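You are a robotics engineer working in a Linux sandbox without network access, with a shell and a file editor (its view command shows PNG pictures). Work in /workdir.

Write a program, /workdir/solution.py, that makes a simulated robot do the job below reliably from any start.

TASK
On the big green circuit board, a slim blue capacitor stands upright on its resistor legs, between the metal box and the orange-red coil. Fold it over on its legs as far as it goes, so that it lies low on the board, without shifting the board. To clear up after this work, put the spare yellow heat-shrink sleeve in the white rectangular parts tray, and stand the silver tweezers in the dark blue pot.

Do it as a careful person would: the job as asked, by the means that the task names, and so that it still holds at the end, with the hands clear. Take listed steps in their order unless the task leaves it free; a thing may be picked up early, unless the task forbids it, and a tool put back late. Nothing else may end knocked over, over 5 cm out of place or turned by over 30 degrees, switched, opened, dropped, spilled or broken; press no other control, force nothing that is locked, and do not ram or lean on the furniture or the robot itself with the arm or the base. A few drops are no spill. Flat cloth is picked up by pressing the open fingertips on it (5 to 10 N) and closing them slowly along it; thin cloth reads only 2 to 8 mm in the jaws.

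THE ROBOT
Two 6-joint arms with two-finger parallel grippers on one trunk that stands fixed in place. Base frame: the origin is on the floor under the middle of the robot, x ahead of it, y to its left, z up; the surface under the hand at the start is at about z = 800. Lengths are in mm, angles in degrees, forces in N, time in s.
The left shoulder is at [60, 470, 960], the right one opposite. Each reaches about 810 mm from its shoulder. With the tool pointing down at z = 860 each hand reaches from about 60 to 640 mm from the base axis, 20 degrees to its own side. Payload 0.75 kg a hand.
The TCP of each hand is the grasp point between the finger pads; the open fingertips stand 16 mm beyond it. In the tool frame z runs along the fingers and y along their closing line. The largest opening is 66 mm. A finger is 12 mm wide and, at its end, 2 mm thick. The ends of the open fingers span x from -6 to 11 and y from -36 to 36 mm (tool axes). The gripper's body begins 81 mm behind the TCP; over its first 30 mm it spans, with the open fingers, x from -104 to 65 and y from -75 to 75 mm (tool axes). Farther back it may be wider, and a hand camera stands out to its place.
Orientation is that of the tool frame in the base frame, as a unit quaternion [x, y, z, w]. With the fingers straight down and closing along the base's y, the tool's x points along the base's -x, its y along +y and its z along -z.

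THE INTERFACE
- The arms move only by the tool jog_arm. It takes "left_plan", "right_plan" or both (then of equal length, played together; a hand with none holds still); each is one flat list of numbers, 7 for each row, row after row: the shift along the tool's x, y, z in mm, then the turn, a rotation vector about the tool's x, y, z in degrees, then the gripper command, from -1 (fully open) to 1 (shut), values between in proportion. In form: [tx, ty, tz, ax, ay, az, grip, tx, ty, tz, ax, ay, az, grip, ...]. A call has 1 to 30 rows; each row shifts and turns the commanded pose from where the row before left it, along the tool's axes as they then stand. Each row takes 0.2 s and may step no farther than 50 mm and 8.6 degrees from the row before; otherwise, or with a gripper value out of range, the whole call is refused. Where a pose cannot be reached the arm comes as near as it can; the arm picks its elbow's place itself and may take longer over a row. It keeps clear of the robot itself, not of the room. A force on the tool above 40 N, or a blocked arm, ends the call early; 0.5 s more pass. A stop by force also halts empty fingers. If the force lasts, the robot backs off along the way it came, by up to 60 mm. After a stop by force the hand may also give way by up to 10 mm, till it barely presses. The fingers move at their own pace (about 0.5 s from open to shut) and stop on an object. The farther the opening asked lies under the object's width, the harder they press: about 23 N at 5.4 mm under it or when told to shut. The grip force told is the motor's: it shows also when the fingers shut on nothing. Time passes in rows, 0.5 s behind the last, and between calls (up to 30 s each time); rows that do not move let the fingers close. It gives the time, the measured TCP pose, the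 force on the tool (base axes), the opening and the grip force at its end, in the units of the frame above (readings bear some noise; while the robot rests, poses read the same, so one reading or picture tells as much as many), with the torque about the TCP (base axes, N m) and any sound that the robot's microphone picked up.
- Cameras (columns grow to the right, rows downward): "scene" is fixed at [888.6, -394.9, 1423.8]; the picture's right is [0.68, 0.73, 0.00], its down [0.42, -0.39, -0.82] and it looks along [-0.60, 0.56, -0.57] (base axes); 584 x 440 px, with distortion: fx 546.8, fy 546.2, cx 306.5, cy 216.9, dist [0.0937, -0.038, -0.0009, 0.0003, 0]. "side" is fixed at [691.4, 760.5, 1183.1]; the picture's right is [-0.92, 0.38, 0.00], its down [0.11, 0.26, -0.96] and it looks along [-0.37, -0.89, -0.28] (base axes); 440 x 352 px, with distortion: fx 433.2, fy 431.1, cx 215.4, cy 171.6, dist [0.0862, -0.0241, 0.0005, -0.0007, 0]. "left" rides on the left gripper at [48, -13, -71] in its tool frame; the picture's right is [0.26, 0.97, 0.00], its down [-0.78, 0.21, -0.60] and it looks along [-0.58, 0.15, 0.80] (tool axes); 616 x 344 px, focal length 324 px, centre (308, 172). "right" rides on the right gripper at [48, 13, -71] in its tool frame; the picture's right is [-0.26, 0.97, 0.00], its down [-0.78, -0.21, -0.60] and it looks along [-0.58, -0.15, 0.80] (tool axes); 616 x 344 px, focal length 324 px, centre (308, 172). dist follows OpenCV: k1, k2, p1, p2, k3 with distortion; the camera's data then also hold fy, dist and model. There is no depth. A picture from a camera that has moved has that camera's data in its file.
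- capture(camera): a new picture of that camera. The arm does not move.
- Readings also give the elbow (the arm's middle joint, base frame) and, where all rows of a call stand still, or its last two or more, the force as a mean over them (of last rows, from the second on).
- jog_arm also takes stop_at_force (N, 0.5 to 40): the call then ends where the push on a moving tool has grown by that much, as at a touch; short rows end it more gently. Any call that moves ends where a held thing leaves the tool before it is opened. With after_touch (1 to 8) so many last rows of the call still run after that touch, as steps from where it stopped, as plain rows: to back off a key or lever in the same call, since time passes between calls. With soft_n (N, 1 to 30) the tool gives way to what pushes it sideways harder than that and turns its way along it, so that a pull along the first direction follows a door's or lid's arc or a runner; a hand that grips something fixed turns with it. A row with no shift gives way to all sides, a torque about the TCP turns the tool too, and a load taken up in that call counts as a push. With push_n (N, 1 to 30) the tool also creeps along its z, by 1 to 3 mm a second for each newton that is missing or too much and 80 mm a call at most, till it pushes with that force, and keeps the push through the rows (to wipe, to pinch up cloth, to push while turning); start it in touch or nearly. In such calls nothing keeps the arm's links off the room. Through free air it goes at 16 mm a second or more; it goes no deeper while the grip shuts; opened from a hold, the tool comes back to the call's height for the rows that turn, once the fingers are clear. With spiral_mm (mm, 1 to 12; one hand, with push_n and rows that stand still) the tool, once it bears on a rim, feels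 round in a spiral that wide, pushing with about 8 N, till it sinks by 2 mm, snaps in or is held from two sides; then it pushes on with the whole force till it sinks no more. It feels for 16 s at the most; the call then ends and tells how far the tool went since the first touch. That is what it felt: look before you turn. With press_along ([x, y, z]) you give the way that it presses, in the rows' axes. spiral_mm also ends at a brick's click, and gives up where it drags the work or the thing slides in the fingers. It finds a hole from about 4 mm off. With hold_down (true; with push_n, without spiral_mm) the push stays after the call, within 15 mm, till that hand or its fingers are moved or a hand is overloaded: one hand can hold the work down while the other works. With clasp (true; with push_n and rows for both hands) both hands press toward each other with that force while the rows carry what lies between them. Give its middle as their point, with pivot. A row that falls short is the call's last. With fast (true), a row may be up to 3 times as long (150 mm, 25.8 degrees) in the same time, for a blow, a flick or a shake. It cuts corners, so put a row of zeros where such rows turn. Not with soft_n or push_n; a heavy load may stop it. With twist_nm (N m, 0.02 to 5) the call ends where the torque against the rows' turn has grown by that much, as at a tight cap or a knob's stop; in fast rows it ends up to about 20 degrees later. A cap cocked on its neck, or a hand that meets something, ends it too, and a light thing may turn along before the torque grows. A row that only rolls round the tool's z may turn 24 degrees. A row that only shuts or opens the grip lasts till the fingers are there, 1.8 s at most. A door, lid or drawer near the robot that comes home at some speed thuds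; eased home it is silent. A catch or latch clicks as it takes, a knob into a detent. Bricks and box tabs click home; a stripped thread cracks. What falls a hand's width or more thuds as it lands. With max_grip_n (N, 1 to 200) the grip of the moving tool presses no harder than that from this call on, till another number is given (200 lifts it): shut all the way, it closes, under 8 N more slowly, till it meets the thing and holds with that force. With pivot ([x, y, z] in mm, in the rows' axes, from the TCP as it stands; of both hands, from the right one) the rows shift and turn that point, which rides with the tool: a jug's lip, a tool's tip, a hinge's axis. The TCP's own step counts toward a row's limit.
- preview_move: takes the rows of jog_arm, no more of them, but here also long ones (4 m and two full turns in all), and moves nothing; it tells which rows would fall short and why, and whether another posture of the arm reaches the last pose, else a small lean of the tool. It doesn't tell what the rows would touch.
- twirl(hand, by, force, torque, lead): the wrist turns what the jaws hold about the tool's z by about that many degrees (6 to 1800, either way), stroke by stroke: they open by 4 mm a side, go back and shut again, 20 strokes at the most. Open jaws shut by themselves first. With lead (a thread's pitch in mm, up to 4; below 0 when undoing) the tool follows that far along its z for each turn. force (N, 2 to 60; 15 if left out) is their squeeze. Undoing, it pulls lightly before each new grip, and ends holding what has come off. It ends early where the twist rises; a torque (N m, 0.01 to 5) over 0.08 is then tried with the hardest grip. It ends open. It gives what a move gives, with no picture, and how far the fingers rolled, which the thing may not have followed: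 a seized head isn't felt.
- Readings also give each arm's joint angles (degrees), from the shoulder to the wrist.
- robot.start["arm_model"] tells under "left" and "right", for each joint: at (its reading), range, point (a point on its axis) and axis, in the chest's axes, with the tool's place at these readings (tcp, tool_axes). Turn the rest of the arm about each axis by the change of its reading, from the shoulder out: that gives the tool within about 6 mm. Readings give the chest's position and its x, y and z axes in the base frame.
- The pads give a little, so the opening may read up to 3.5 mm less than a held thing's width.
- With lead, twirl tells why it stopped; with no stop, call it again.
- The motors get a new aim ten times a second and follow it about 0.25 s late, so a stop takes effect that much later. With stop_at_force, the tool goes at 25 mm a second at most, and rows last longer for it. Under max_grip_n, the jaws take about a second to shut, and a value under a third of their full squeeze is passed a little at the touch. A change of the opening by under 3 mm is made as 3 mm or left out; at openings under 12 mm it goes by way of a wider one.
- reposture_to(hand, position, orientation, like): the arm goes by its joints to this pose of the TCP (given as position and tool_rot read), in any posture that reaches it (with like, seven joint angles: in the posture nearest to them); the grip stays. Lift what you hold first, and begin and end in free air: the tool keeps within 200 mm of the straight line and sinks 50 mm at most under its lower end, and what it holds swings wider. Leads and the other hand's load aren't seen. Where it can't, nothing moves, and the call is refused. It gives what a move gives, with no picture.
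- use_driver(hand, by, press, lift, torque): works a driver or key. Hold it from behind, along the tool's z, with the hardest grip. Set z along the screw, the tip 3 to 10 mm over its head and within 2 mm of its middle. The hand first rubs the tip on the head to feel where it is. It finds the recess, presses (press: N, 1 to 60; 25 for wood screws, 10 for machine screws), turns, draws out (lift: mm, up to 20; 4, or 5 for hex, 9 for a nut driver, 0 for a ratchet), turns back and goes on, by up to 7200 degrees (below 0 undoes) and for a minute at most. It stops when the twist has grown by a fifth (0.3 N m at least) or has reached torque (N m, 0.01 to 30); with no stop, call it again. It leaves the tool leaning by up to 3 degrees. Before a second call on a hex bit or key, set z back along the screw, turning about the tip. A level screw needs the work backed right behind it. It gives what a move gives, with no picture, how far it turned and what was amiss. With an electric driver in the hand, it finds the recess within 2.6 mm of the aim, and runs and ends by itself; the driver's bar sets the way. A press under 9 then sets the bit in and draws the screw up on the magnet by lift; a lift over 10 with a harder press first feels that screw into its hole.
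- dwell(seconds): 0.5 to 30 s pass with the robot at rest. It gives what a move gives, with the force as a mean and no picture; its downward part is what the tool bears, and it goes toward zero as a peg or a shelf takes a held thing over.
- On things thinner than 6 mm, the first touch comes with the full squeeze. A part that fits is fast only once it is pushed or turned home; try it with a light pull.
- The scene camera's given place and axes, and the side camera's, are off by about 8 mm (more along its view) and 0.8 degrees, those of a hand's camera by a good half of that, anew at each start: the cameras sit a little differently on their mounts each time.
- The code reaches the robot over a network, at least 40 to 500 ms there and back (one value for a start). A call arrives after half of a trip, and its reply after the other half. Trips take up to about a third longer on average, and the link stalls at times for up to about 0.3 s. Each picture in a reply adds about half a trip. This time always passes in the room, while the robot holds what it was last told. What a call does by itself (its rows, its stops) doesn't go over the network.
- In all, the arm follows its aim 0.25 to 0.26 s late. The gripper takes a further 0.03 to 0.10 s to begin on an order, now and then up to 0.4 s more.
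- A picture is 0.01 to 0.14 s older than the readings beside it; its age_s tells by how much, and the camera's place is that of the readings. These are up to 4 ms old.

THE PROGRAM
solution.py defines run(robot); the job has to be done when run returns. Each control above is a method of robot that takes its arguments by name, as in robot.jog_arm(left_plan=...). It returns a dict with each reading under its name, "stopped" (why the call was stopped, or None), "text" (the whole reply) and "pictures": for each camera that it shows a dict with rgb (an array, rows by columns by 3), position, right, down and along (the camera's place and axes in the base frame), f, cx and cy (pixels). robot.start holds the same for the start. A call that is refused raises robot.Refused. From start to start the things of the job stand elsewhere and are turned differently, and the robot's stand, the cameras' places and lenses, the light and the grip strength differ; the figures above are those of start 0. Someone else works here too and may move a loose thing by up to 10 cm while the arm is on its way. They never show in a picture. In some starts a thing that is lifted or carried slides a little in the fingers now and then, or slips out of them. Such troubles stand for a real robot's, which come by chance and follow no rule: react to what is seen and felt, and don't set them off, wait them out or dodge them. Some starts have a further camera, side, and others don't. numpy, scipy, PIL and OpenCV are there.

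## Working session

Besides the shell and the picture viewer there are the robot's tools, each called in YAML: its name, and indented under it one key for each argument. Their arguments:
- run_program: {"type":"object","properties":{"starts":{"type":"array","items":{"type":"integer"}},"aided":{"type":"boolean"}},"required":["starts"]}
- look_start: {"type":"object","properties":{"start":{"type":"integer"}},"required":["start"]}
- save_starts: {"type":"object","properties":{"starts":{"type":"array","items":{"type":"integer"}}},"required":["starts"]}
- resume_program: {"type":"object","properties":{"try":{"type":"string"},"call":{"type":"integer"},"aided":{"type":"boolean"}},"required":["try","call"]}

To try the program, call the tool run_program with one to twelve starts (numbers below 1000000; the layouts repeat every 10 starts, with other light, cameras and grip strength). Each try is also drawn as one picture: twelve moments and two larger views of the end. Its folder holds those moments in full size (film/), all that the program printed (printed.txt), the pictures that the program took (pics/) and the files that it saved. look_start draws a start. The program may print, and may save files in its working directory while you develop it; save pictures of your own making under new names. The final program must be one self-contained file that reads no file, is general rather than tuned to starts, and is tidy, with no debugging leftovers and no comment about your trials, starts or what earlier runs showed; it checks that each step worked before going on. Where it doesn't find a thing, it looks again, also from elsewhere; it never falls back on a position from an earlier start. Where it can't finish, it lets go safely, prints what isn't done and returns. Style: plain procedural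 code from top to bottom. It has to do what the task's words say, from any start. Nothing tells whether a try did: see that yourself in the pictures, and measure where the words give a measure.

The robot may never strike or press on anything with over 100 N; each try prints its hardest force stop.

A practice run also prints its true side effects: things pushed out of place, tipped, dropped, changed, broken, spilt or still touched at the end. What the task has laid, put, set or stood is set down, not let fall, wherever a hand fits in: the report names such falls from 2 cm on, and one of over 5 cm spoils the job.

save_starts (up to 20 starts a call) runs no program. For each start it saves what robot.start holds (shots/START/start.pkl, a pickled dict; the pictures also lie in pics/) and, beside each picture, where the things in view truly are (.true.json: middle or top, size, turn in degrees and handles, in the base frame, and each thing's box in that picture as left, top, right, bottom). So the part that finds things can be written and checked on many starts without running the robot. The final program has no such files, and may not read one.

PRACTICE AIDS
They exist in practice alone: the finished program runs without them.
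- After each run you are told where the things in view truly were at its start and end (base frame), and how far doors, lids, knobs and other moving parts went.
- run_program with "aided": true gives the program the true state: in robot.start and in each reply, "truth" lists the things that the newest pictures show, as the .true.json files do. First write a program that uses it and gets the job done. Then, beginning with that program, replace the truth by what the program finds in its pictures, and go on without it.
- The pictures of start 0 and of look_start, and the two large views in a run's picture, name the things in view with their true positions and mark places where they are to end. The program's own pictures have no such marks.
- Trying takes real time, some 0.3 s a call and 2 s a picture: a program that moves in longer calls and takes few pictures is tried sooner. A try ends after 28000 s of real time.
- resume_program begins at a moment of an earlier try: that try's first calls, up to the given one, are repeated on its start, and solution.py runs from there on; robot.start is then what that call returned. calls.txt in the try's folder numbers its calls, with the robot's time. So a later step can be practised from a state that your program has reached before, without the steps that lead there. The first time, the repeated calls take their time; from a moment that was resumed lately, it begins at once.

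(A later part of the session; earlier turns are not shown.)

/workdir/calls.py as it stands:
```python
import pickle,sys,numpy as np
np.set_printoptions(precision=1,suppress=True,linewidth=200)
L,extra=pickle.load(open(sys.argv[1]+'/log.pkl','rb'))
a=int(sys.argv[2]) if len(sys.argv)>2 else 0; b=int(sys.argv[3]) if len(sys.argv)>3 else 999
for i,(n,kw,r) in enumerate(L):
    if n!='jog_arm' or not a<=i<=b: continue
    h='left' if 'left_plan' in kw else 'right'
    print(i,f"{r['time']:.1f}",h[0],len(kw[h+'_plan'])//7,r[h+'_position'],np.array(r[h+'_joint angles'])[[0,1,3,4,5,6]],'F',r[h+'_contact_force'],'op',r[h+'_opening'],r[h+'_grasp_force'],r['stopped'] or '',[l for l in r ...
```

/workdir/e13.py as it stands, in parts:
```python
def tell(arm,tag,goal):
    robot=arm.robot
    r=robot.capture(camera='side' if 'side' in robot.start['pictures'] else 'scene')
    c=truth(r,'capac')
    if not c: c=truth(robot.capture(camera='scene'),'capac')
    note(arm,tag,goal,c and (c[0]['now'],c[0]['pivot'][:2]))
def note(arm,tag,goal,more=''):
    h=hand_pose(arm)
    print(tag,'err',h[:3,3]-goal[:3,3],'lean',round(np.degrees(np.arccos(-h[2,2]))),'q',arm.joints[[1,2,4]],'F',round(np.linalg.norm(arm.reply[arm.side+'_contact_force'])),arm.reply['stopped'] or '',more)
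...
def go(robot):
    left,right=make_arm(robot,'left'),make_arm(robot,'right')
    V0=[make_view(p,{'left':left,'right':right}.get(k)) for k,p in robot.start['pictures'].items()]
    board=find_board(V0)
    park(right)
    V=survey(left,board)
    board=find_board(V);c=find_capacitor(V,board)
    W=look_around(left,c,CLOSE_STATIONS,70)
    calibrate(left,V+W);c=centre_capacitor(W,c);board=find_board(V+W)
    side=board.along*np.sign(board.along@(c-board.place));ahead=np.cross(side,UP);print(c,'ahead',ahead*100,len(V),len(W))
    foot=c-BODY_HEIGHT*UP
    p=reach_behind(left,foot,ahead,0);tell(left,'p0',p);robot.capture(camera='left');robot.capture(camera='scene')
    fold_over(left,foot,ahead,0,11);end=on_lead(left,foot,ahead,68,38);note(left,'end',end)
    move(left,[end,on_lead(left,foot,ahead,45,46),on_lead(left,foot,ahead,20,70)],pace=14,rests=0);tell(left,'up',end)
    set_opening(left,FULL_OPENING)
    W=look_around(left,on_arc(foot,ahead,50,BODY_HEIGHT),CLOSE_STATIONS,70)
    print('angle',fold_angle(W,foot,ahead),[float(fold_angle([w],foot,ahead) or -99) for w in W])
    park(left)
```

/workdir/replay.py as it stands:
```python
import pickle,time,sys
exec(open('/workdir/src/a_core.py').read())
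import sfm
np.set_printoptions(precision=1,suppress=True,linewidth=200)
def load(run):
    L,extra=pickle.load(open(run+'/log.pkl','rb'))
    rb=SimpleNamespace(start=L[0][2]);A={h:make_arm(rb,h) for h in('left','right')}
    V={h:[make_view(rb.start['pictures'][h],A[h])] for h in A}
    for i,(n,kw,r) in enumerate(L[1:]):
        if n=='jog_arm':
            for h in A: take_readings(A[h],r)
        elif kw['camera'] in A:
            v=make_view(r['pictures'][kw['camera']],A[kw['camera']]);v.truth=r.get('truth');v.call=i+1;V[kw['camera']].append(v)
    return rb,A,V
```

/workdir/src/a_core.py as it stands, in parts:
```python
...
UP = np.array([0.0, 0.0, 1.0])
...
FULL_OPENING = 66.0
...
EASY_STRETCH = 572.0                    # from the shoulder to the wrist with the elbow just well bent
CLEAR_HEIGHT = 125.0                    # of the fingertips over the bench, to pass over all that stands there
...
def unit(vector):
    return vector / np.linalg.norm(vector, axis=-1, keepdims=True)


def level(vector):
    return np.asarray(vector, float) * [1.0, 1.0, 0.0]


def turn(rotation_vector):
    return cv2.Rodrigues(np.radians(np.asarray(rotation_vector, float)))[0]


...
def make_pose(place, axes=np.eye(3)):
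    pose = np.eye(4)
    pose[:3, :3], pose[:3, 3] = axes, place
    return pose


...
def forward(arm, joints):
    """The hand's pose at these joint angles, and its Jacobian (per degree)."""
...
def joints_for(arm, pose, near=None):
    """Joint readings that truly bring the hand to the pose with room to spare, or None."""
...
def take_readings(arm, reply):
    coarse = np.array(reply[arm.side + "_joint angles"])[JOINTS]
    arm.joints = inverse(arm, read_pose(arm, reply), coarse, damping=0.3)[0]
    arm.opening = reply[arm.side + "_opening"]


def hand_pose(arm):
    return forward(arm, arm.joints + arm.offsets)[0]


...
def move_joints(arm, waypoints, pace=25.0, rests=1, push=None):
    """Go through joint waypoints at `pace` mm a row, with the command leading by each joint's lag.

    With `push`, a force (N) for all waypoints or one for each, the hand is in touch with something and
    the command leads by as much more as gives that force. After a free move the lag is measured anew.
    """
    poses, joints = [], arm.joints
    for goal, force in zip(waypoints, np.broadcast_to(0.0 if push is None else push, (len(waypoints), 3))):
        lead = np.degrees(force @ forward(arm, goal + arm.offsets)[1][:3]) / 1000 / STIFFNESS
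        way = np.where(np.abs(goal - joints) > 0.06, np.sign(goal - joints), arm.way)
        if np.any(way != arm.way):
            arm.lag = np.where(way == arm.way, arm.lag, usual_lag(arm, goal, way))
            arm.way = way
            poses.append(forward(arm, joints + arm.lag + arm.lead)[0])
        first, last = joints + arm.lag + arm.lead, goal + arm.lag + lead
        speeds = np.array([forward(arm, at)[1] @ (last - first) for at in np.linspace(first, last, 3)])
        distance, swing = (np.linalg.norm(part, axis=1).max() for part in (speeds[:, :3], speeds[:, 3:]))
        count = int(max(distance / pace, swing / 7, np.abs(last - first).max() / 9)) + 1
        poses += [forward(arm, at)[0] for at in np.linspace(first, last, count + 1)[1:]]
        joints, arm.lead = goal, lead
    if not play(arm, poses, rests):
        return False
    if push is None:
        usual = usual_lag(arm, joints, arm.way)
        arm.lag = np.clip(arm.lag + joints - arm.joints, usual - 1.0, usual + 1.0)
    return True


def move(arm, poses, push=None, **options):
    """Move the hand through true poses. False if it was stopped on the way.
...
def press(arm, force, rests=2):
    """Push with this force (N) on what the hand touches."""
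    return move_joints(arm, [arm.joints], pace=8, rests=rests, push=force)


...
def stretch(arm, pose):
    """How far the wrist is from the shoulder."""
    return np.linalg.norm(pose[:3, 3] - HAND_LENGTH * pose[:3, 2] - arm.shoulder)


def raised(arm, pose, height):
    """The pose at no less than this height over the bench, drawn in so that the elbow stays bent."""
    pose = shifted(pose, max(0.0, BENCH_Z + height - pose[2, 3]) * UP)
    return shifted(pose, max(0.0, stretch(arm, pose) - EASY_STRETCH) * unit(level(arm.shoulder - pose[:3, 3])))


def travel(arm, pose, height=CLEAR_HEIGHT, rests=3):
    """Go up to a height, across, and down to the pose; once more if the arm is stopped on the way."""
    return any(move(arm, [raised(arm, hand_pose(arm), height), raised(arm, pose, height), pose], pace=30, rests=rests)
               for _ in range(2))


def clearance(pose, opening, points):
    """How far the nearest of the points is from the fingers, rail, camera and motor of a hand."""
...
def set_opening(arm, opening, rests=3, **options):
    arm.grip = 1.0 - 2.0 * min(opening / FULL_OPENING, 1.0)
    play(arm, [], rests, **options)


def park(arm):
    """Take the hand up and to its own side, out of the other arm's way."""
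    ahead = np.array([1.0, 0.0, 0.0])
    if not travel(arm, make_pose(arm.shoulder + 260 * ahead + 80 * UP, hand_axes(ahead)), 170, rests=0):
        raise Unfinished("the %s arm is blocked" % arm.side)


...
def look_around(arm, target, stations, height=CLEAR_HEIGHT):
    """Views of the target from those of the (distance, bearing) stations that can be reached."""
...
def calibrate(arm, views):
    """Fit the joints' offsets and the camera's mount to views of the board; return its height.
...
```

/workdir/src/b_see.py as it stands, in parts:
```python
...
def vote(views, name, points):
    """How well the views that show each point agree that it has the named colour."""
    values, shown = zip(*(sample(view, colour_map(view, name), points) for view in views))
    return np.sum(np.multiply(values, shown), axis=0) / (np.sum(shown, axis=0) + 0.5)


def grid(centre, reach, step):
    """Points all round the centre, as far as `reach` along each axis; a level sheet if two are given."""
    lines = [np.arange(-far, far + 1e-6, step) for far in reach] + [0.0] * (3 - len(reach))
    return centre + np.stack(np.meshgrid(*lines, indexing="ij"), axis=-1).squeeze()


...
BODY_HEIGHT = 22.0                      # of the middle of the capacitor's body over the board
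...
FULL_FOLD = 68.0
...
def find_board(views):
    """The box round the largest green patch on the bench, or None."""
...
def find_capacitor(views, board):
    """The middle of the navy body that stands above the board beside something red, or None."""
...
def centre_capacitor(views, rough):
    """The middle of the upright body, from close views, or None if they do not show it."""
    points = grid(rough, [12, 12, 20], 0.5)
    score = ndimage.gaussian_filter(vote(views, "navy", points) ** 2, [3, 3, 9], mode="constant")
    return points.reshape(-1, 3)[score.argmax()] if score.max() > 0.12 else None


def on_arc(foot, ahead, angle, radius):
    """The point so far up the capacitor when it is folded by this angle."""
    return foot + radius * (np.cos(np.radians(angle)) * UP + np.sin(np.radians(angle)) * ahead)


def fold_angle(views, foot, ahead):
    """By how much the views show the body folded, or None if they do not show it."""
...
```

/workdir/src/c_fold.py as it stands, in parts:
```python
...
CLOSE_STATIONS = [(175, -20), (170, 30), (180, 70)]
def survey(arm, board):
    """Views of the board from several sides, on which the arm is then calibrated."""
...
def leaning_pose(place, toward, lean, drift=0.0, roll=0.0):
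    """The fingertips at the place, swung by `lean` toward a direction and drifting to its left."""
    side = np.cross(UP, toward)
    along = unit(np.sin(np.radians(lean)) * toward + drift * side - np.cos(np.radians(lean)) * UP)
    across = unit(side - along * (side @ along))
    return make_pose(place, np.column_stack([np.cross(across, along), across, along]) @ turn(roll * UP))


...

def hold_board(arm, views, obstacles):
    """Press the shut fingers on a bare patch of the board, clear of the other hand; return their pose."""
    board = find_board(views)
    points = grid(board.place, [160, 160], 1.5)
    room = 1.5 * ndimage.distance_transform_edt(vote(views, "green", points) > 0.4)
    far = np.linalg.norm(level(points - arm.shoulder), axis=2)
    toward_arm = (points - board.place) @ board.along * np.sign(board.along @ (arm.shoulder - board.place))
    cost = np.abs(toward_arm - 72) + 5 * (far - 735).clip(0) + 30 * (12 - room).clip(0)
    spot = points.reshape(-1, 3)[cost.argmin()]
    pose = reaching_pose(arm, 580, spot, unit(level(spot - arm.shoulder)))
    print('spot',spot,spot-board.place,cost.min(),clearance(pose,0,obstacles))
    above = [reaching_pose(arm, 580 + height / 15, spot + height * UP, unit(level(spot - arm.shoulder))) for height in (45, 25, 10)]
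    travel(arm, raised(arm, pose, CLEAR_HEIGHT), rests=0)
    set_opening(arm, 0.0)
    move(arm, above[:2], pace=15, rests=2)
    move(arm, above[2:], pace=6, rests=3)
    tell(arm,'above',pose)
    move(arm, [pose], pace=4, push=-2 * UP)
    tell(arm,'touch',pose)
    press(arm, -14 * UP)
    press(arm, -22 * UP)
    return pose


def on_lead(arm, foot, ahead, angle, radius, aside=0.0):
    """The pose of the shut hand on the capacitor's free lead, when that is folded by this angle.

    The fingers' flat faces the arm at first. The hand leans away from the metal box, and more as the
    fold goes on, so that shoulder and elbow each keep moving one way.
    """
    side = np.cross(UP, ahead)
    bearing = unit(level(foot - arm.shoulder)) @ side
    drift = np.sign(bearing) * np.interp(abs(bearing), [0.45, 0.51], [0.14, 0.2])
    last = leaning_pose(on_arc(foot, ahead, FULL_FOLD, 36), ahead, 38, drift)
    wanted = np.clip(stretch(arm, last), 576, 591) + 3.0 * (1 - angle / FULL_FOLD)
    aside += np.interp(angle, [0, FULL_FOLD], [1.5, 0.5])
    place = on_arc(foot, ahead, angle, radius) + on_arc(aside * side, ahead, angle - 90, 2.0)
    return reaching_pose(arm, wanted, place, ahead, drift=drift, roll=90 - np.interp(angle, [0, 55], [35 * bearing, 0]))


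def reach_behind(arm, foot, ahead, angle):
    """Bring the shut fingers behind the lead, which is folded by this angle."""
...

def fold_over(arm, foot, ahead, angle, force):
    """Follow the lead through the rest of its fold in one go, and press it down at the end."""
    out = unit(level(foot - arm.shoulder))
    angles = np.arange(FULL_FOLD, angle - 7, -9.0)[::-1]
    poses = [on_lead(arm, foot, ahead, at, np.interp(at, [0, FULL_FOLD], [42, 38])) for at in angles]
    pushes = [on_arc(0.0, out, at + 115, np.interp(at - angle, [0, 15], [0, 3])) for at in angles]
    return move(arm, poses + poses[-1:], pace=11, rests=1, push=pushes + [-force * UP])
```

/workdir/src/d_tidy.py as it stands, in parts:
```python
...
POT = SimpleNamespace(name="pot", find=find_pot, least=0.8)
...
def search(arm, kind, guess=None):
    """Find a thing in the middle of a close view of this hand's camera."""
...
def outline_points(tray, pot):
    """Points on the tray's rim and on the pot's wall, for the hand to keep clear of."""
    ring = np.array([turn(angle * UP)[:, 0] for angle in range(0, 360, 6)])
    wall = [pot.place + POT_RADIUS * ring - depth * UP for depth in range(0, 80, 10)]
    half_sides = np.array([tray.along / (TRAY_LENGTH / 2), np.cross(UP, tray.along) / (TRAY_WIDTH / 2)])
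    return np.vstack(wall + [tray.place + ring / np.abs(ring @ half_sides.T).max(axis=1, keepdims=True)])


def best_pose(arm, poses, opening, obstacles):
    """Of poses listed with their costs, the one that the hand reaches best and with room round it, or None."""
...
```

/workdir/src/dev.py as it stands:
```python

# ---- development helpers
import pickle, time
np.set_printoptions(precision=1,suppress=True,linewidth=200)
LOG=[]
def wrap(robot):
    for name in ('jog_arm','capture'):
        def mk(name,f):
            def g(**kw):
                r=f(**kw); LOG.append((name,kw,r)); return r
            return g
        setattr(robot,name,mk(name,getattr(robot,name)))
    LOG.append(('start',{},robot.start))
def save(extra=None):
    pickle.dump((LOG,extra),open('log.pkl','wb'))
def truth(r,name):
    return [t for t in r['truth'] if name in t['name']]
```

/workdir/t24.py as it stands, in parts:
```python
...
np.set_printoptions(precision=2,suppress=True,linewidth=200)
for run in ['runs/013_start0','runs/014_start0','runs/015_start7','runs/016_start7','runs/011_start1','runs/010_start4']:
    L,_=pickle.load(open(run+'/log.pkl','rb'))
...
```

```bash
cd /workdir && python - <<'E'
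s=open('src/c_fold.py').read()
a=s.index('def hold_board');b=s.index('def on_lead')
s=s[:a]+'''def holding_pose(arm, views, obstacles):
    """The pose of shut fingers on a bare patch of the board, as near the capacitor as the other hand lets them."""
    board = find_board(views)
    points = grid(board.place, [160, 160], 1.5)
    room = 1.5 * ndimage.distance_transform_edt(vote(views, "green", points) > 0.4)
    off_middle = (points - board.place) @ board.along * np.sign(board.along @ (arm.shoulder - board.place))
    costs = np.abs(off_middle - 75) / 3 + 5 * (12 - room).clip(0)
    chosen = (costs == ndimage.minimum_filter(costs, 9)) & (room > 7) & (off_middle > 68)
    poses = []
    for cost, spot in zip(costs[chosen], points[chosen]):
        for lean, swing, roll in product(range(22, 47, 2), range(-40, 41, 10), (-30, 0, 30)):
            pose = leaning_pose(spot, turn(swing * UP) @ level(unit(spot - arm.shoulder)), lean, roll=roll)
            if EASY_STRETCH - 8 < stretch(arm, pose) < EASY_STRETCH + 16:
                poses.append((cost + abs(swing) / 4 + abs(roll) / 15, pose))
    return best_pose(arm, poses, 0.0, obstacles)[1]


def rest_on_board(arm, pose):
    """Set the shut fingers down lightly, leaning more as they sink, so that the elbow keeps closing."""
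    tilt = np.cross(UP, unit(level(pose[:3, 3] - arm.shoulder)))
    above = [make_pose(pose[:3, 3] + height * UP, turn(height / 8 * tilt) @ pose[:3, :3]) for height in (45, 25, 10)]
    travel(arm, raised(arm, above[0], CLEAR_HEIGHT), rests=0)
    set_opening(arm, 0.0)
    move(arm, above[:2], pace=15, rests=2)
    move(arm, above[2:], pace=6, rests=2)
    note(arm,'above',pose)
    move(arm, [pose], pace=4, push=-1.5 * UP)


'''+s[b:]
s=s.replace("turn(swing * UP) @ level(unit(spot - arm.shoulder))","turn(swing * UP) @ unit(level(spot - arm.shoulder))")
a=s.index('def fold_over')
s=s[:a]+'''def fold_over(arm, foot, ahead, angle, force):
    """Follow the lead through the rest of its fold in one go, and press it down at the end."""
    out = unit(level(foot - arm.shoulder))
    angles = np.arange(FULL_FOLD, angle - 6, -6.0)[::-1]
    poses = [on_lead(arm, foot, ahead, at, np.interp(at, [0, FULL_FOLD], [42, 40])) for at in angles]
    pushes = [on_arc(0.0, out, at + 105, np.interp(at - angle, [0, 15], [0, 3.5])) for at in angles]
    return move(arm, poses + poses[-1:], pace=11, rests=2, push=pushes + [on_arc(0.0, out, 175, force)])
'''
open('src/c_fold.py','w').write(s)
s=open('e13.py').read()
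a=s.index("    park(right)")
s=s[:a]+'''    park(left)
    R=survey(right,board)
    pot=search(right,POT);print('pot',pot.place,pot.score)
    ob=outline_points(SimpleNamespace(place=np.zeros(3),along=np.array([1.,0,0])),pot)
    t=time.process_time();hp=holding_pose(right,R,ob);print('spot',hp[:3,3]-find_board(R).place,'clear',clearance(hp,0,ob),joints_for(right,hp),time.process_time()-t)
    park(right)
    V=survey(left,board)
    board=find_board(V);c=find_capacitor(V,board)
    W=look_around(left,c,CLOSE_STATIONS,70)
    calibrate(left,V+W);c0=c;c=centre_capacitor(W,c);board=find_board(V+W)
    side=board.along*np.sign(board.along@(c-board.place));ahead=np.cross(side,UP);print(c,'ahead',ahead*100,len(V),len(W))
    foot=c-BODY_HEIGHT*UP
    park(left)
    rest_on_board(right,hp);note(right,'touch',hp)
    p=reach_behind(left,foot,ahead,0);tell(left,'p0',p);robot.capture(camera='scene')
    press(right,-16*UP);note(right,'hold',hp,right.reply['right_contact_force'])
    fold_over(left,foot,ahead,0,13);end=on_lead(left,foot,ahead,68,40);note(left,'end',end,left.reply['right_contact_force'])
    move(left,[end,on_lead(left,foot,ahead,45,48),on_lead(left,foot,ahead,20,70)],pace=14,rests=0)
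    take_readings(right,left.reply);note(right,'held',hp)
    press(right,0*UP,0);move(right,[raised(right,hp,60)],pace=10,rests=0);tell(left,'up',end)
    park(right);set_opening(right,FULL_OPENING)
    set_opening(left,FULL_OPENING)
    W=look_around(left,c0,CLOSE_STATIONS,70)
    print('angle',fold_angle(W,foot,ahead),[float(fold_angle([w],foot,ahead) or -99) for w in W])
    park(left)
'''
open('e15.py','w').write(s)
E
cat src/a_core.py src/b_see.py src/c_fold.py src/d_tidy.py src/dev.py e15.py > solution.py; python - <<'E'
import pickle,time
exec(open('/workdir/replay.py').read().replace("exec(open('/workdir/src/a_core.py').read())","exec(open('/workdir/solution.py').read())"))
for run,pp in (('runs/015_start0',(448,-113)),('runs/015_start7',(347,-245))):
    rb,A,V=load(run);a=A['right'];R=V['right'][:5];calibrate(a,R)
    ob=outline_points(SimpleNamespace(place=np.zeros(3),along=np.array([1.,0,0])),SimpleNamespace(place=np.array([*pp,880.])))
    t=time.time();hp=holding_pose(a,R,ob);print(hp[:3,3],hp[:3,3]-find_board(R).place,clearance(hp,0,ob),joints_for(a,hp),time.time()-t)
E
```

```text
[590.7  -7.5 805.5] [-59.5 -77.5   0. ] 9.82908910968284 [41.1 61.7 40.2  3.4 43.4 -2.1] 1.107097864151001
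[572.5 -43.4 805.5] [-67.  -77.5   0. ] 134.62144970686325 [39.8 55.1 51.4 -1.4 45.6 -2.1] 1.4551208019256592
```

run_program:
  starts: [7,0]
  aided: true

```text
start 7: the program ran to its end; ended at 179 s after 60 calls; force stops 0; side effects: none; picture: runs/018_start7/film.png
truly, at the start (base frame, mm): upright blue capacitor middle [663.0, 111.0, 824.0], turned to -0.0 degrees (shut 0.0, open 68.0); wide heat-shrink sleeve middle [410.0, 220.0, 803.0], turned -90.0 degrees; white parts tray top [380.0, 100.0, 803.0], turned -90.0 degrees; curved tweezers middle [299.0, 35.0, 801.0], turned 91.0 degrees; tool pot middle [348.0, -247.0, 840.0], turned 53.0 degrees; cement resistor middle [362.0, 100.0, 806.0], turned -96.0 degrees; cement resistor middle [386.0, 100.0, 806.0], turned -82.0 degrees; white parts tray middle [380.0, 100.0, 807.0], turned -90.0 degrees; one-amp ceramic fuse middle [416.0, 116.0, 806.0], turned -90.0 degrees; two-amp ceramic fuse middle [410.0, 86.0, 806.0], turned -70.0 degrees; tweezers leaf middle [299.0, 35.0, 805.0], turned to 5.0 degrees (shut 5.0, open 0.0); video chip middle [609.0, 122.0, 811.0], turned -90.0 degrees; wide heat-shrink sleeve middle [534.0, -122.0, 805.0], turned -80.0 degrees; flux brush middle [559.0, 345.0, 807.0], turned -28.0 degrees; thin heat-shrink sleeve middle [538.0, -52.0, 803.0], turned -70.0 degrees; phase trimmer wheel middle [636.0, 50.0, 810.0], turned to -0.0 degrees (shut -130.0, open 130.0)
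truly, at the end (base frame, mm): upright blue capacitor middle [681.0, 110.0, 813.0], turned to 68.0 degrees (shut 0.0, open 68.0); wide heat-shrink sleeve middle [410.0, 220.0, 803.0], turned -90.0 degrees; white parts tray top [380.0, 100.0, 803.0], turned -90.0 degrees; curved tweezers middle [299.0, 35.0, 801.0], turned 91.0 degrees; tool pot middle [348.0, -247.0, 840.0], turned 53.0 degrees; iron cord middle [599.0, -450.0, 806.0]; flux brush middle [559.0, 345.0, 807.0], turned -28.0 degrees; test cartridge middle [546.0, -290.0, 809.0], turned -90.0 degrees; block battery middle [593.0, -616.0, 808.0], turned 105.0 degrees; wand cable middle [648.0, 539.0, 807.0]; solvent dish middle [650.0, 385.0, 815.0], turned -90.0 degrees; red test lead middle [546.0, -738.0, 806.0]; block battery middle [668.0, -585.0, 808.0], turned 80.0 degrees; soldering iron middle [722.0, -470.0, 840.0], turned -90.0 degrees
truly, parts that move: upright blue capacitor turns from 0 (shut) to 68 (open) degrees: -0 at the start, -0 to 68 on the way, 68 at the end; tweezers leaf turns from 5 (shut) to 0 (open) degrees: 5 at the start, 5 to 5 on the way, 5 at the end; phase trimmer wheel turns from -130 (shut) to 130 (open) degrees: -0 at the start, -0 to -0 on the way, 0 at the end; board power switch slides from 0 (shut) to 6 (open) mm: 0 at the start, 0 to 0 on the way, 0 at the end; reset button slides from 0 (shut) to 2 (open) mm: -0 at the start, -0 to -0 on the way, -0 at the end; hue trimmer wheel turns from -130 (shut) to 130 (open) degrees: -0 at the start, -0 to -0 on the way, 0 at the end; channel switch slides from 0 (shut) to 5 (open) mm: 0 at the start, 0 to 0 on the way, 0 at the end
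pot [ 347. -245.  880.] 0.9578783
spot [-68.5 -77.5   0. ] clear 134.0318240677401 [39.8 55.  51.8 -1.3 45.3 -1.9] 1.6629980500000006
[655.5  90.4 828. ] ahead [100.   -3.2   0. ] 5 3
above err [0.5 0.1 7.7] lean 27 q [55.4 48.9 48.9] F 3  
touch err [-0.  -0.9  2.9] lean 28 q [54.8 51.4 46.2] F 30  
p0 err [-0.5 -2.3  4.1] lean 30 q [60.4 33.2 57.1] F 27  (0.0, [663.0, 107.0])
hold err [-5.7 -4.   2.7] lean 26 q [54.2 52.1 47.5] F 27  [20.0, 17.6, 6.4]
end err [-5.4 -1.5 -4.4] lean 43 q [64.7 36.6 38.7] F 20  [8.0, 5.9, 5.5]
held err [-6.7 -5.   2.7] lean 26 q [54.2 52.  48. ] F 27  
up err [-15.7  -0.2  48.5] lean 40 q [59.9 34.9 47.5] F 9  (68.0, [664.0, 106.0])
angle 68.0 [68.0, 55.0, 65.0]

start 0: the program crashed; ended at 79 s after 32 calls; force stops 0; side effects: none; picture: runs/018_start0/film.png
truly, at the start (base frame, mm): upright blue capacitor middle [663.0, 161.0, 824.0], turned to -0.0 degrees (shut 0.0, open 68.0); wide heat-shrink sleeve middle [410.0, 270.0, 803.0], turned -90.0 degrees; white parts tray top [380.0, 150.0, 803.0], turned -90.0 degrees; curved tweezers middle [357.0, 31.0, 801.0], turned 173.0 degrees; tool pot middle [443.0, -106.0, 840.0], turned 17.0 degrees; tweezers leaf middle [357.0, 31.0, 805.0], turned to 5.0 degrees (shut 5.0, open 0.0); cement resistor middle [362.0, 150.0, 806.0], turned -96.0 degrees; cement resistor middle [386.0, 150.0, 806.0], turned -82.0 degrees; one-amp ceramic fuse middle [416.0, 166.0, 806.0], turned -90.0 degrees; white parts tray middle [380.0, 150.0, 807.0], turned -90.0 degrees; two-amp ceramic fuse middle [410.0, 136.0, 806.0], turned -70.0 degrees; fine heat-shrink sleeve middle [510.0, -2.0, 803.0], turned -15.0 degrees; wide heat-shrink sleeve middle [534.0, -72.0, 805.0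], turned -80.0 degrees; thin heat-shrink sleeve middle [538.0, -2.0, 803.0], turned -70.0 degrees; solid-core audio wire middle [581.0, -122.0, 803.0], turned -90.0 degrees; processor chip middle [600.0, 8.0, 811.0], turned -90.0 degrees
truly, at the end (base frame, mm): upright blue capacitor middle [663.0, 161.0, 824.0], turned to -0.0 degrees (shut 0.0, open 68.0); wide heat-shrink sleeve middle [410.0, 270.0, 803.0], turned -90.0 degrees; white parts tray top [380.0, 150.0, 803.0], turned -90.0 degrees; curved tweezers middle [357.0, 31.0, 801.0], turned 173.0 degrees; tool pot middle [443.0, -106.0, 840.0], turned 17.0 degrees; wide heat-shrink sleeve middle [534.0, -72.0, 805.0], turned -80.0 degrees; thin heat-shrink sleeve middle [538.0, -2.0, 803.0], turned -70.0 degrees; board power switch middle [612.0, -44.0, 816.0], slid to 0.0 (shut 0.0, open 6.0); processor chip middle [600.0, 8.0, 811.0], turned -90.0 degrees; reset button middle [649.0, -44.0, 814.0], slid to -0.0 (shut 0.0, open 2.0); solid-core audio wire middle [581.0, -122.0, 803.0], turned -90.0 degrees; bus buffer chip middle [629.0, 70.0, 811.0], turned -90.0 degrees; ram two memory chip middle [649.0, 66.0, 811.0], turned -90.0 degrees; barrel plug middle [670.0, -100.0, 807.0], turned -90.0 degrees; blue bench mat middle [675.0, 20.0, 801.0], turned -90.0 degrees; ram one memory chip middle [669.0, 65.0, 811.0], turned -90.0 degrees
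truly, parts that move: upright blue capacitor turns from 0 (shut) to 68 (open) degrees: -0 at the start, -0 to -0 on the way, -0 at the end; tweezers leaf turns from 5 (shut) to 0 (open) degrees: 5 at the start, 5 to 5 on the way, 5 at the end; board power switch slides from 0 (shut) to 6 (open) mm: 0 at the start, 0 to 0 on the way, 0 at the end; reset button slides from 0 (shut) to 2 (open) mm: -0 at the start, -0 to -0 on the way, -0 at the end; phase trimmer wheel turns from -130 (shut) to 130 (open) degrees: -0 at the start, -0 to -0 on the way, -0 at the end; hue trimmer wheel turns from -130 (shut) to 130 (open) degrees: -0 at the start, -0 to -0 on the way, -0 at the end; channel switch slides from 0 (shut) to 5 (open) mm: 0 at the start, 0 to 0 on the way, 0 at the end
pot [ 447. -113.  880.] 0.91915363
spot [-68.5 -76.    0. ] clear 9.802869820246315 [41.6 61.2 40.4  3.3 45.5 -2.1] 0.9829279459999998
[663.3 173.  828.5] ahead [100.   2.  -0.] 5 3
Traceback (most recent call last):
  File "solution.py", line 977, in run
    try: go(robot)
         ~~^^^^^^^
  File "solution.py", line 996, in go
    rest_on_board(right,hp);note(right,'touch',hp)
    ~~~~~~~~~~~~~^^^^^^^^^^
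  File "solution.py", line 727, in rest_on_board
    move(arm, above[:2], pace=15, rests=2)
    ~~~~^^^^^^^^^^^^^^^^^^^^^^^^^^^^^^^^^^
  File "solution.py", line 217, in move
    raise Unfinished("the %s hand cannot reach %s" % (arm.side, np.round(pose[:3, 3])))
<run_path>.Unfinished: the right hand cannot reach [582.  -7. 850.]
```

```bash
cd /workdir && python - <<'E'
s=open('src/a_core.py').read()
s=s.replace('''        way = np.where(np.abs(goal - joints) > 0.06, np.sign(goal - joints), arm.way)
''','''        way = np.where(np.abs(goal - joints) > 0.06, np.sign(goal - joints), arm.way)
        if push is not None:
            way[1] = 1.0
''')
s=s.replace('''    With `push`, a force (N) for all waypoints or one for each, the hand is in touch with something and
    the command leads by as much more as gives that force. After a free move the lag is measured anew.''','''    With `push`, a force (N) for all waypoints or one for each, the hand bears down on something and
    the command leads by as much more as gives that force. After a free move the lag is measured anew.''')
open('src/a_core.py','w').write(s)
s=open('src/c_fold.py').read()
a=s.index('def rest_on_board');b=s.index('def on_lead')
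s=s[:a]+'''def rest_on_board(arm, pose):
    """Set the shut fingers down lightly, by lowering the upper arm and the forearm together."""
    joints, lowering = joints_for(arm, pose), np.array([0, 1.0, 0.6, 0, 0, 0])
    travel(arm, forward(arm, joints + arm.offsets - 3.5 * lowering)[0])
    set_opening(arm, 0.0)
    for left in (1.8, 0.7):
        move_joints(arm, [joints - left * lowering], pace=8, rests=2)
    note(arm,'above',pose)
    move_joints(arm, [joints], pace=4, push=-1.0 * UP)


'''+s[b:]
open('src/c_fold.py','w').write(s)
s=open('e15.py').read()
s=s.replace("press(right,0*UP,0);move(right,[raised(right,hp,60)],pace=10,rests=0)","move(right,[hand_pose(right),raised(right,hp,60)],pace=12,rests=0)")
open('e15.py','w').write(s)
E
cat src/a_core.py src/b_see.py src/c_fold.py src/d_tidy.py src/dev.py e15.py > solution.py
```

```text
(no output)
```

run_program:
  starts: [0,2,4]
  aided: true

```text
start 0: the program ran to its end; ended at 147 s after 58 calls; force stops 0; side effects: none; picture: runs/019_start0/film.png
truly, at the start (base frame, mm): upright blue capacitor middle [663.0, 161.0, 824.0], turned to -0.0 degrees (shut 0.0, open 68.0); wide heat-shrink sleeve middle [410.0, 270.0, 803.0], turned -90.0 degrees; white parts tray top [380.0, 150.0, 803.0], turned -90.0 degrees; curved tweezers middle [357.0, 31.0, 801.0], turned 173.0 degrees; tool pot middle [443.0, -106.0, 840.0], turned 17.0 degrees; tweezers leaf middle [357.0, 31.0, 805.0], turned to 5.0 degrees (shut 5.0, open 0.0); cement resistor middle [362.0, 150.0, 806.0], turned -96.0 degrees; cement resistor middle [386.0, 150.0, 806.0], turned -82.0 degrees; one-amp ceramic fuse middle [416.0, 166.0, 806.0], turned -90.0 degrees; white parts tray middle [380.0, 150.0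, 807.0], turned -90.0 degrees; two-amp ceramic fuse middle [410.0, 136.0, 806.0], turned -70.0 degrees; fine heat-shrink sleeve middle [510.0, -2.0, 803.0], turned -15.0 degrees; wide heat-shrink sleeve middle [534.0, -72.0, 805.0], turned -80.0 degrees; thin heat-shrink sleeve middle [538.0, -2.0, 803.0], turned -70.0 degrees; solid-core audio wire middle [581.0, -122.0, 803.0], turned -90.0 degrees; processor chip middle [600.0, 8.0, 811.0], turned -90.0 degrees
truly, at the end (base frame, mm): upright blue capacitor middle [680.0, 161.0, 813.0], turned to 68.0 degrees (shut 0.0, open 68.0); wide heat-shrink sleeve middle [410.0, 270.0, 803.0], turned -90.0 degrees; white parts tray top [380.0, 150.0, 803.0], turned -90.0 degrees; curved tweezers middle [357.0, 31.0, 801.0], turned 173.0 degrees; tool pot middle [443.0, -106.0, 840.0], turned 17.0 degrees; flux brush middle [559.0, 395.0, 807.0], turned -28.0 degrees; iron cord middle [599.0, -400.0, 806.0]; block battery middle [593.0, -565.0, 808.0], turned 105.0 degrees; one-amp ceramic fuse middle [416.0, 166.0, 806.0], turned -90.0 degrees; cement resistor middle [362.0, 150.0, 806.0], turned -96.0 degrees; cement resistor middle [386.0, 150.0, 806.0], turned -82.0 degrees; white parts tray middle [380.0, 150.0, 807.0], turned -90.0 degrees; red test lead middle [547.0, -688.0, 806.0]; solvent dish middle [650.0, 435.0, 815.0], turned -90.0 degrees; test cartridge middle [546.0, -240.0, 809.0], turned -90.0 degrees; two-amp ceramic fuse middle [410.0, 136.0, 806.0], turned -70.0 degrees
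truly, parts that move: upright blue capacitor turns from 0 (shut) to 68 (open) degrees: -0 at the start, -0 to 68 on the way, 68 at the end; tweezers leaf turns from 5 (shut) to 0 (open) degrees: 5 at the start, 5 to 5 on the way, 5 at the end; board power switch slides from 0 (shut) to 6 (open) mm: 0 at the start, 0 to 0 on the way, 0 at the end; reset button slides from 0 (shut) to 2 (open) mm: -0 at the start, -0 to -0 on the way, -0 at the end; phase trimmer wheel turns from -130 (shut) to 130 (open) degrees: -0 at the start, -0 to -0 on the way, -0 at the end; hue trimmer wheel turns from -130 (shut) to 130 (open) degrees: -0 at the start, -0 to -0 on the way, -0 at the end; channel switch slides from 0 (shut) to 5 (open) mm: 0 at the start, 0 to 0.1 on the way, 0.1 at the end
pot [ 446. -114.  880.] 0.92603207
spot [-68.5 -76.    0. ] clear 10.17279173373143 [41.6 61.  40.8  3.3 45.3 -2.1] 1.3860252589999993
[663.7 173.  828.5] ahead [100.    1.7  -0. ] 5 3
above err [0.3 3.2 9.5] lean 33 q [60.2 40.9 45.1] F 15  
touch err [0.6 1.2 3.9] lean 32 q [60.8 40.7 45.3] F 9  
p0 err [-0.1  1.4 -1.1] lean 25 q [53.9 44.8 55.2] F 8  (0.0, [663.0, 157.0])
hold err [-2.2 -1.4  3. ] lean 31 q [60.9 40.  47.2] F 21  [-11.0, -10.0, 14.2]
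end err [-2.4 -3.5 -0.7] lean 38 q [58.2 46.2 38.1] F 12  [-6.1, -5.0, 15.0]
held err [-2.5 -1.7  2.8] lean 31 q [61.  39.8 47.6] F 21  
up err [-14.3  -1.5  49.2] lean 35 q [53.6 44.3 47.2] F 8  (68.0, [663.0, 157.0])
angle 61.0 [66.0, 59.0, 52.0]

start 2: the program ran to its end; ended at 168 s after 57 calls; force stops 0; side effects: none; picture: runs/019_start2/film.png
truly, at the start (base frame, mm): upright blue capacitor middle [663.0, 111.0, 824.0], turned to -0.0 degrees (shut 0.0, open 68.0); wide heat-shrink sleeve middle [410.0, 220.0, 803.0], turned -90.0 degrees; white parts tray top [380.0, 100.0, 803.0], turned -90.0 degrees; curved tweezers middle [403.0, -45.0, 801.0], turned 18.0 degrees; tool pot middle [406.0, -245.0, 840.0], turned -177.0 degrees; cement resistor middle [362.0, 100.0, 806.0], turned -96.0 degrees; one-amp ceramic fuse middle [416.0, 116.0, 806.0], turned -90.0 degrees; cement resistor middle [386.0, 100.0, 806.0], turned -82.0 degrees; white parts tray middle [380.0, 100.0, 807.0], turned -90.0 degrees; tweezers leaf middle [404.0, -45.0, 805.0], turned to 5.0 degrees (shut 5.0, open 0.0); two-amp ceramic fuse middle [410.0, 86.0, 806.0], turned -70.0 degrees; fine heat-shrink sleeve middle [510.0, -52.0, 803.0], turned -15.0 degrees; thin heat-shrink sleeve middle [516.0, -82.0, 803.0], turned -125.0 degrees; flux brush middle [559.0, 345.0, 807.0], turned -28.0 degrees; wide heat-shrink sleeve middle [534.0, -122.0, 805.0], turned -80.0 degrees; thin heat-shrink sleeve middle [538.0, -52.0, 803.0], turned -70.0 degrees
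truly, at the end (base frame, mm): upright blue capacitor middle [680.0, 111.0, 813.0], turned to 68.0 degrees (shut 0.0, open 68.0); wide heat-shrink sleeve middle [410.0, 220.0, 803.0], turned -90.0 degrees; white parts tray top [380.0, 100.0, 803.0], turned -90.0 degrees; curved tweezers middle [403.0, -45.0, 801.0], turned 18.0 degrees; tool pot middle [406.0, -245.0, 840.0], turned -177.0 degrees; iron cord middle [599.0, -450.0, 806.0]; test cartridge middle [546.0, -290.0, 809.0], turned -90.0 degrees; flux brush middle [559.0, 345.0, 807.0], turned -28.0 degrees; block battery middle [593.0, -616.0, 808.0], turned 105.0 degrees; wand cable middle [648.0, 539.0, 807.0]; red test lead middle [546.0, -738.0, 806.0]; solvent dish middle [650.0, 385.0, 815.0], turned -90.0 degrees; soldering iron middle [722.0, -470.0, 840.0], turned -90.0 degrees; block battery middle [668.0, -585.0, 808.0], turned 80.0 degrees; video upgrade board middle [618.0, -250.0, 804.0], turned -90.0 degrees; black test lead middle [579.0, -750.0, 809.0]
truly, parts that move: upright blue capacitor turns from 0 (shut) to 68 (open) degrees: -0 at the start, -0 to 68 on the way, 68 at the end; tweezers leaf turns from 5 (shut) to 0 (open) degrees: 5 at the start, 5 to 5 on the way, 5 at the end; board power switch slides from 0 (shut) to 6 (open) mm: 0 at the start, 0 to 0 on the way, 0 at the end; reset button slides from 0 (shut) to 2 (open) mm: -0 at the start, -0 to -0 on the way, -0 at the end; phase trimmer wheel turns from -130 (shut) to 130 (open) degrees: -0 at the start, -0 to -0 on the way, -0 at the end; hue trimmer wheel turns from -130 (shut) to 130 (open) degrees: -0 at the start, -0 to -0 on the way, -0 at the end; channel switch slides from 0 (shut) to 5 (open) mm: 0 at the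 start, 0 to 0 on the way, 0 at the end
pot [ 391. -240.  880.] 0.9041912
spot [-68.5 -76.    0. ] clear 102.37438899483854 [40.7 54.6 51.6 -1.4 44.1 -0.7] 1.7273421300000003
[664. 106. 827.] ahead [100.  -0.   0.] 5 3
above err [0.3 0.7 8.9] lean 26 q [53.8 51.7 44.5] F 10  
touch err [0.6 0.3 2.1] lean 26 q [54.5 51.6 44.1] F 18  
p0 err [-1.7  1.  -9.3] lean 29 q [61.1 33.6 57.9] F 7  (-0.0, [664.0, 107.0])
hold err [-0.1  0.6  1.6] lean 26 q [54.9 50.7 45.1] F 16  [6.3, 4.7, 14.3]
end err [-4.8 -2.1 -4.7] lean 43 q [65.  35.6 40.3] F 19  [8.6, 6.3, 15.1]
held err [-0.6  0.2  1.5] lean 26 q [54.8 50.9 45.1] F 16  
up err [-14.3  -2.   51.4] lean 40 q [60.2 33.1 49.4] F 9  (68.0, [663.0, 107.0])
angle 67.0 [73.0, 64.0, 66.0]

start 4: the program ran to its end; ended at 149 s after 59 calls; force stops 1, the hardest at 40 N; side effects: none; picture: runs/019_start4/film.png
truly, at the start (base frame, mm): upright blue capacitor middle [663.0, 211.0, 824.0], turned to -0.0 degrees (shut 0.0, open 68.0); wide heat-shrink sleeve middle [410.0, 320.0, 803.0], turned -90.0 degrees; white parts tray top [380.0, 200.0, 803.0], turned -90.0 degrees; curved tweezers middle [363.0, 93.0, 801.0], turned 153.0 degrees; tool pot middle [357.0, -18.0, 840.0], turned 47.0 degrees; tweezers leaf middle [363.0, 93.0, 805.0], turned to 5.0 degrees (shut 5.0, open 0.0); cement resistor middle [362.0, 200.0, 806.0], turned -96.0 degrees; two-amp ceramic fuse middle [410.0, 186.0, 806.0], turned -70.0 degrees; cement resistor middle [386.0, 200.0, 806.0], turned -82.0 degrees; white parts tray middle [380.0, 200.0, 807.0], turned -90.0 degrees; wide heat-shrink sleeve middle [534.0, -22.0, 805.0], turned -80.0 degrees; one-amp ceramic fuse middle [416.0, 216.0, 806.0], turned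 -90.0 degrees; thin heat-shrink sleeve middle [538.0, 48.0, 803.0], turned -70.0 degrees; solid-core audio wire middle [581.0, -72.0, 803.0], turned -90.0 degrees; test cartridge middle [546.0, -190.0, 809.0], turned -90.0 degrees; processor chip middle [600.0, 58.0, 811.0], turned -90.0 degrees
truly, at the end (base frame, mm): upright blue capacitor middle [680.0, 210.0, 813.0], turned to 68.0 degrees (shut 0.0, open 68.0); wide heat-shrink sleeve middle [410.0, 320.0, 803.0], turned -90.0 degrees; white parts tray top [380.0, 200.0, 803.0], turned -90.0 degrees; curved tweezers middle [363.0, 93.0, 801.0], turned 153.0 degrees; tool pot middle [357.0, -18.0, 840.0], turned 47.0 degrees; flux brush middle [559.0, 445.0, 807.0], turned -28.0 degrees; one-amp ceramic fuse middle [416.0, 216.0, 806.0], turned -90.0 degrees; cement resistor middle [362.0, 200.0, 806.0], turned -96.0 degrees; cement resistor middle [386.0, 200.0, 806.0], turned -82.0 degrees; white parts tray middle [380.0, 200.0, 807.0], turned -90.0 degrees; block battery middle [593.0, -515.0, 808.0], turned 105.0 degrees; red test lead middle [547.0, -638.0, 806.0]; two-amp ceramic fuse middle [410.0, 186.0, 806.0], turned -70.0 degrees; iron cord middle [599.0, -350.0, 806.0]; solvent dish middle [650.0, 485.0, 815.0], turned -90.0 degrees; black test lead middle [579.0, -650.0, 809.0]
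truly, parts that move: upright blue capacitor turns from 0 (shut) to 68 (open) degrees: -0 at the start, -0 to 68 on the way, 68 at the end; tweezers leaf turns from 5 (shut) to 0 (open) degrees: 5 at the start, 5 to 5 on the way, 5 at the end; board power switch slides from 0 (shut) to 6 (open) mm: 0 at the start, 0 to 0 on the way, 0 at the end; reset button slides from 0 (shut) to 2 (open) mm: -0 at the start, -0 to -0 on the way, -0 at the end; phase trimmer wheel turns from -130 (shut) to 130 (open) degrees: -0 at the start, -0 to -0 on the way, 0 at the end; hue trimmer wheel turns from -130 (shut) to 130 (open) degrees: -0 at the start, -0 to -0 on the way, 0 at the end; channel switch slides from 0 (shut) to 5 (open) mm: 0 at the start, 0 to 0 on the way, 0 at the end
pot [362. -18. 880.] 0.9473155
spot [-65.5 -76.    0. ] clear 25.5697996739013 [45.4 63.3 42.7 -0.4 28.7  3. ] 0.49637633199999964
[653.5 207.9 829.5] ahead [100.  -0.   0.] 5 3
above err [ 1.4  0.6 10.4] lean 47 q [62.2 43.2 28.6] F 5  
touch err [-1.9  0.7  2.7] lean 46 q [62.7 43.4 28.6] F 9  
p0 err [ 2.4  0.3 -1.2] lean 19 q [52.5 45.6 59.9] F 8  (-0.0, [663.0, 207.0])
hold err [-6.5 -0.9  2.7] lean 45 q [62.2 43.6 30.4] F 20  [4.6, 5.4, 18.8]
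end err [-2.9 -2.4 -3.9] lean 30 q [55.7 48.4 43.1] F 15  [4.5, 4.8, 19.8]
held err [-7.1 -1.7  2.4] lean 44 q [62.1 43.5 30.9] F 20  
up err [-15.7   0.2  41.7] lean 27 q [51.6 46.4 52. ] F 10  (68.0, [663.0, 206.0])
angle 62.0 [68.0, 69.0, 55.0]
```

```bash
cd /workdir && python calls.py runs/019_start4 | grep -B2 -A2 stopped | cut -c1-210; python stiff.py runs/019_start2 | cut -c1-160 | grep -E "^[0-9]+ (left|right) \[(6[0-9]|7|5[7-9])" | head -14;python calls.py runs/019_start2 36 46 | cut -c1-150
```

```text
1 3.3 l 13 [321.3, 471.0, 1055.1] [ -0.6 -18.2 109.9   0.6  88.8  -0.8] F [13.1, -0.2, 5.7] op 65.9 0.0  
2 4.4 r 22 [289.4, -16.5, 1082.5] [ 63.2  35.1  33.2   0.  109.3  63. ] F [-0.6, -2.8, 0.2] op 65.9 0.1 stopped in row 3 (right hand): the force on the tool passed its limit at 40 N (the readings are from after
3 9.4 r 22 [381.4, -60.7, 1058.1] [52.6 23.7 58.5 -1.9 83.9  7.4] F [15.2, 21.2, 8.8] op 65.9 0.1  ['stops so far: 1, the hardest at 40 N']
5 12.8 r 13 [371.3, 51.1, 962.8] [ 61.9  33.5  64.3 -10.2  54.2  53.7] F [1.5, 2.4, 6.1] op 65.9 0.2  ['stops so far: 1, the hardest at 40 N']
31 right [583.5 -24.  865.6] e [ 0.   0.1  0.8 -0.1 -0.6 -0.1] tau [0.4 3.8 3.5 0.2 1.4 0. ] F [6.5 4.8 5.3]
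32 right [583.  -23.5 864.3] e [-0.  -0.   0.8 -0.1 -0.6 -0.3] tau [ 0.2  3.9  3.7  0.   1.6 -0. ] F [7.  5.6 5.4]
33 right [578.8 -27.7 843.6] e [ 0.   0.4  0.7 -1.  -0.3  0.6] tau [ 0.3  4.2  3.7  0.1  1.6 -0. ] F [5.9 4.5 5.5]
34 right [572.4 -34.8 820.7] e [ 0.3  0.5  0.2 -0.9 -0.1  0.9] tau [ 0.3  4.5  4.  -0.   1.6 -0.1] F [6.8 5.3 5.9]
35 right [572.5 -35.  813.9] e [ 0.2  0.8 -0.4 -0.6 -0.1  0.3] tau [ 1.5  1.  -2.7  0.2 -2.9 -0. ] F [-11.6 -12.7   5.7]
38 left [639.5 114.4 854.2] e [ 0.  -0.4  1.7 -0.9 -1.5  0.7] tau [ 0.3 -0.3 -2.8 -0.1 -3.4 -0.1] F [-14.9   9.6   2.6]
39 left [649.2 113.2 853.4] e [ 0.1 -2.4  1.7 -0.5 -1.   0.6] tau [-0.4  2.8  5.9  0.   5.3  0. ] F [ 27.2 -17.3   0.4]
40 left [651.5 114.5 838.4] e [-0.2 -0.3  1.5 -0.4 -1.1  0.1] tau [ 0.1  4.1  2.6  0.1  0.7 -0.1] F [ 2.6 -1.5  6.1]
43 right [572.  -34.6 813.3] e [ 0.2  2.4  1.5 -0.6  1.1  0.4] tau [ 0.4 11.   7.9  0.2  3.2 -0. ] F [ 6.3  4.7 14.3]
44 left [694.8 109.6 816.7] e [-0.2  1.4  1.9  0.7  0.   0.1] tau [-0.8 11.3  8.3  0.7  3.5  0.1] F [11.  -7.6 13.5]
45 left [685.2 110.1 872.8] e [ 0.1 -3.1  1.2 -0.5 -0.8  0.2] tau [ 0.4 -4.6 -2.  -0.   0.2  0.1] F [ 4.8 -2.  -7.5]
46 right [572.  -36.  868.1] e [-0.  -3.   1.1 -0.2 -1.2 -0.1] tau [-0.4 -5.4 -4.  -0.1 -1.3  0. ] F [-4.5 -2.9 -8.1]
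50 left [685.7 109.7 880.3] e [ 0.  -2.4  1.1 -0.4 -0.8  0.3] tau [ 1.5 -3.5 -1.7 -0.  -0.1 -0.1] F [ 2.8  1.  -5.5]
36 105.2 l 23 [598.4, 127.6, 915.2] [ 33.7  46.6  48.3  -4.5  61.5 -75.1] F [-22.4, 14.7, -2.4] op 66.0 0.0  
37 107.1 l 3 [599.4, 125.7, 916.3] [ 33.7  46.9  47.6  -4.3  61.6 -75.5] F [6.6, -5.3, 4.8] op 0.0 25.6  
38 114.0 l 30 [632.1, 114.8, 869.2] [ 33.1  59.9  32.   -4.9  63.2 -76.6] F [-14.9, 9.6, 2.6] op 0.0 25.5  
39 115.9 l 5 [641.0, 113.7, 867.9] [ 33.2  59.7  33.4  -6.8  59.3 -75.9] F [27.2, -17.3, 0.4] op 0.0 25.6  
40 118.0 l 6 [643.3, 114.8, 852.9] [ 33.2  61.   33.7  -7.3  57.8 -75.4] F [2.6, -1.5, 6.1] op 0.0 25.5  
43 121.6 r 8 [567.2, -38.1, 828.9] [40.9 54.8 50.9 -2.1 45.   0.5] F [6.3, 4.7, 14.3] op 0.0 23.4  
44 126.9 l 21 [683.9, 110.1, 829.3] [ 33.2  64.9  35.6 -18.4  40.4 -50.5] F [11.0, -7.6, 13.5] op 0.0 25.4  
45 130.2 l 12 [674.4, 110.6, 885.5] [ 33.4  60.2  33.1 -14.4  49.3 -67. ] F [4.8, -2.0, -7.5] op 0.0 25.1  
46 133.1 r 10 [567.3, -39.6, 883.7] [40.5 51.1 47.2 -0.9 52.4 -1. ] F [-4.5, -2.9, -8.1] op 0.0 23.3  
```

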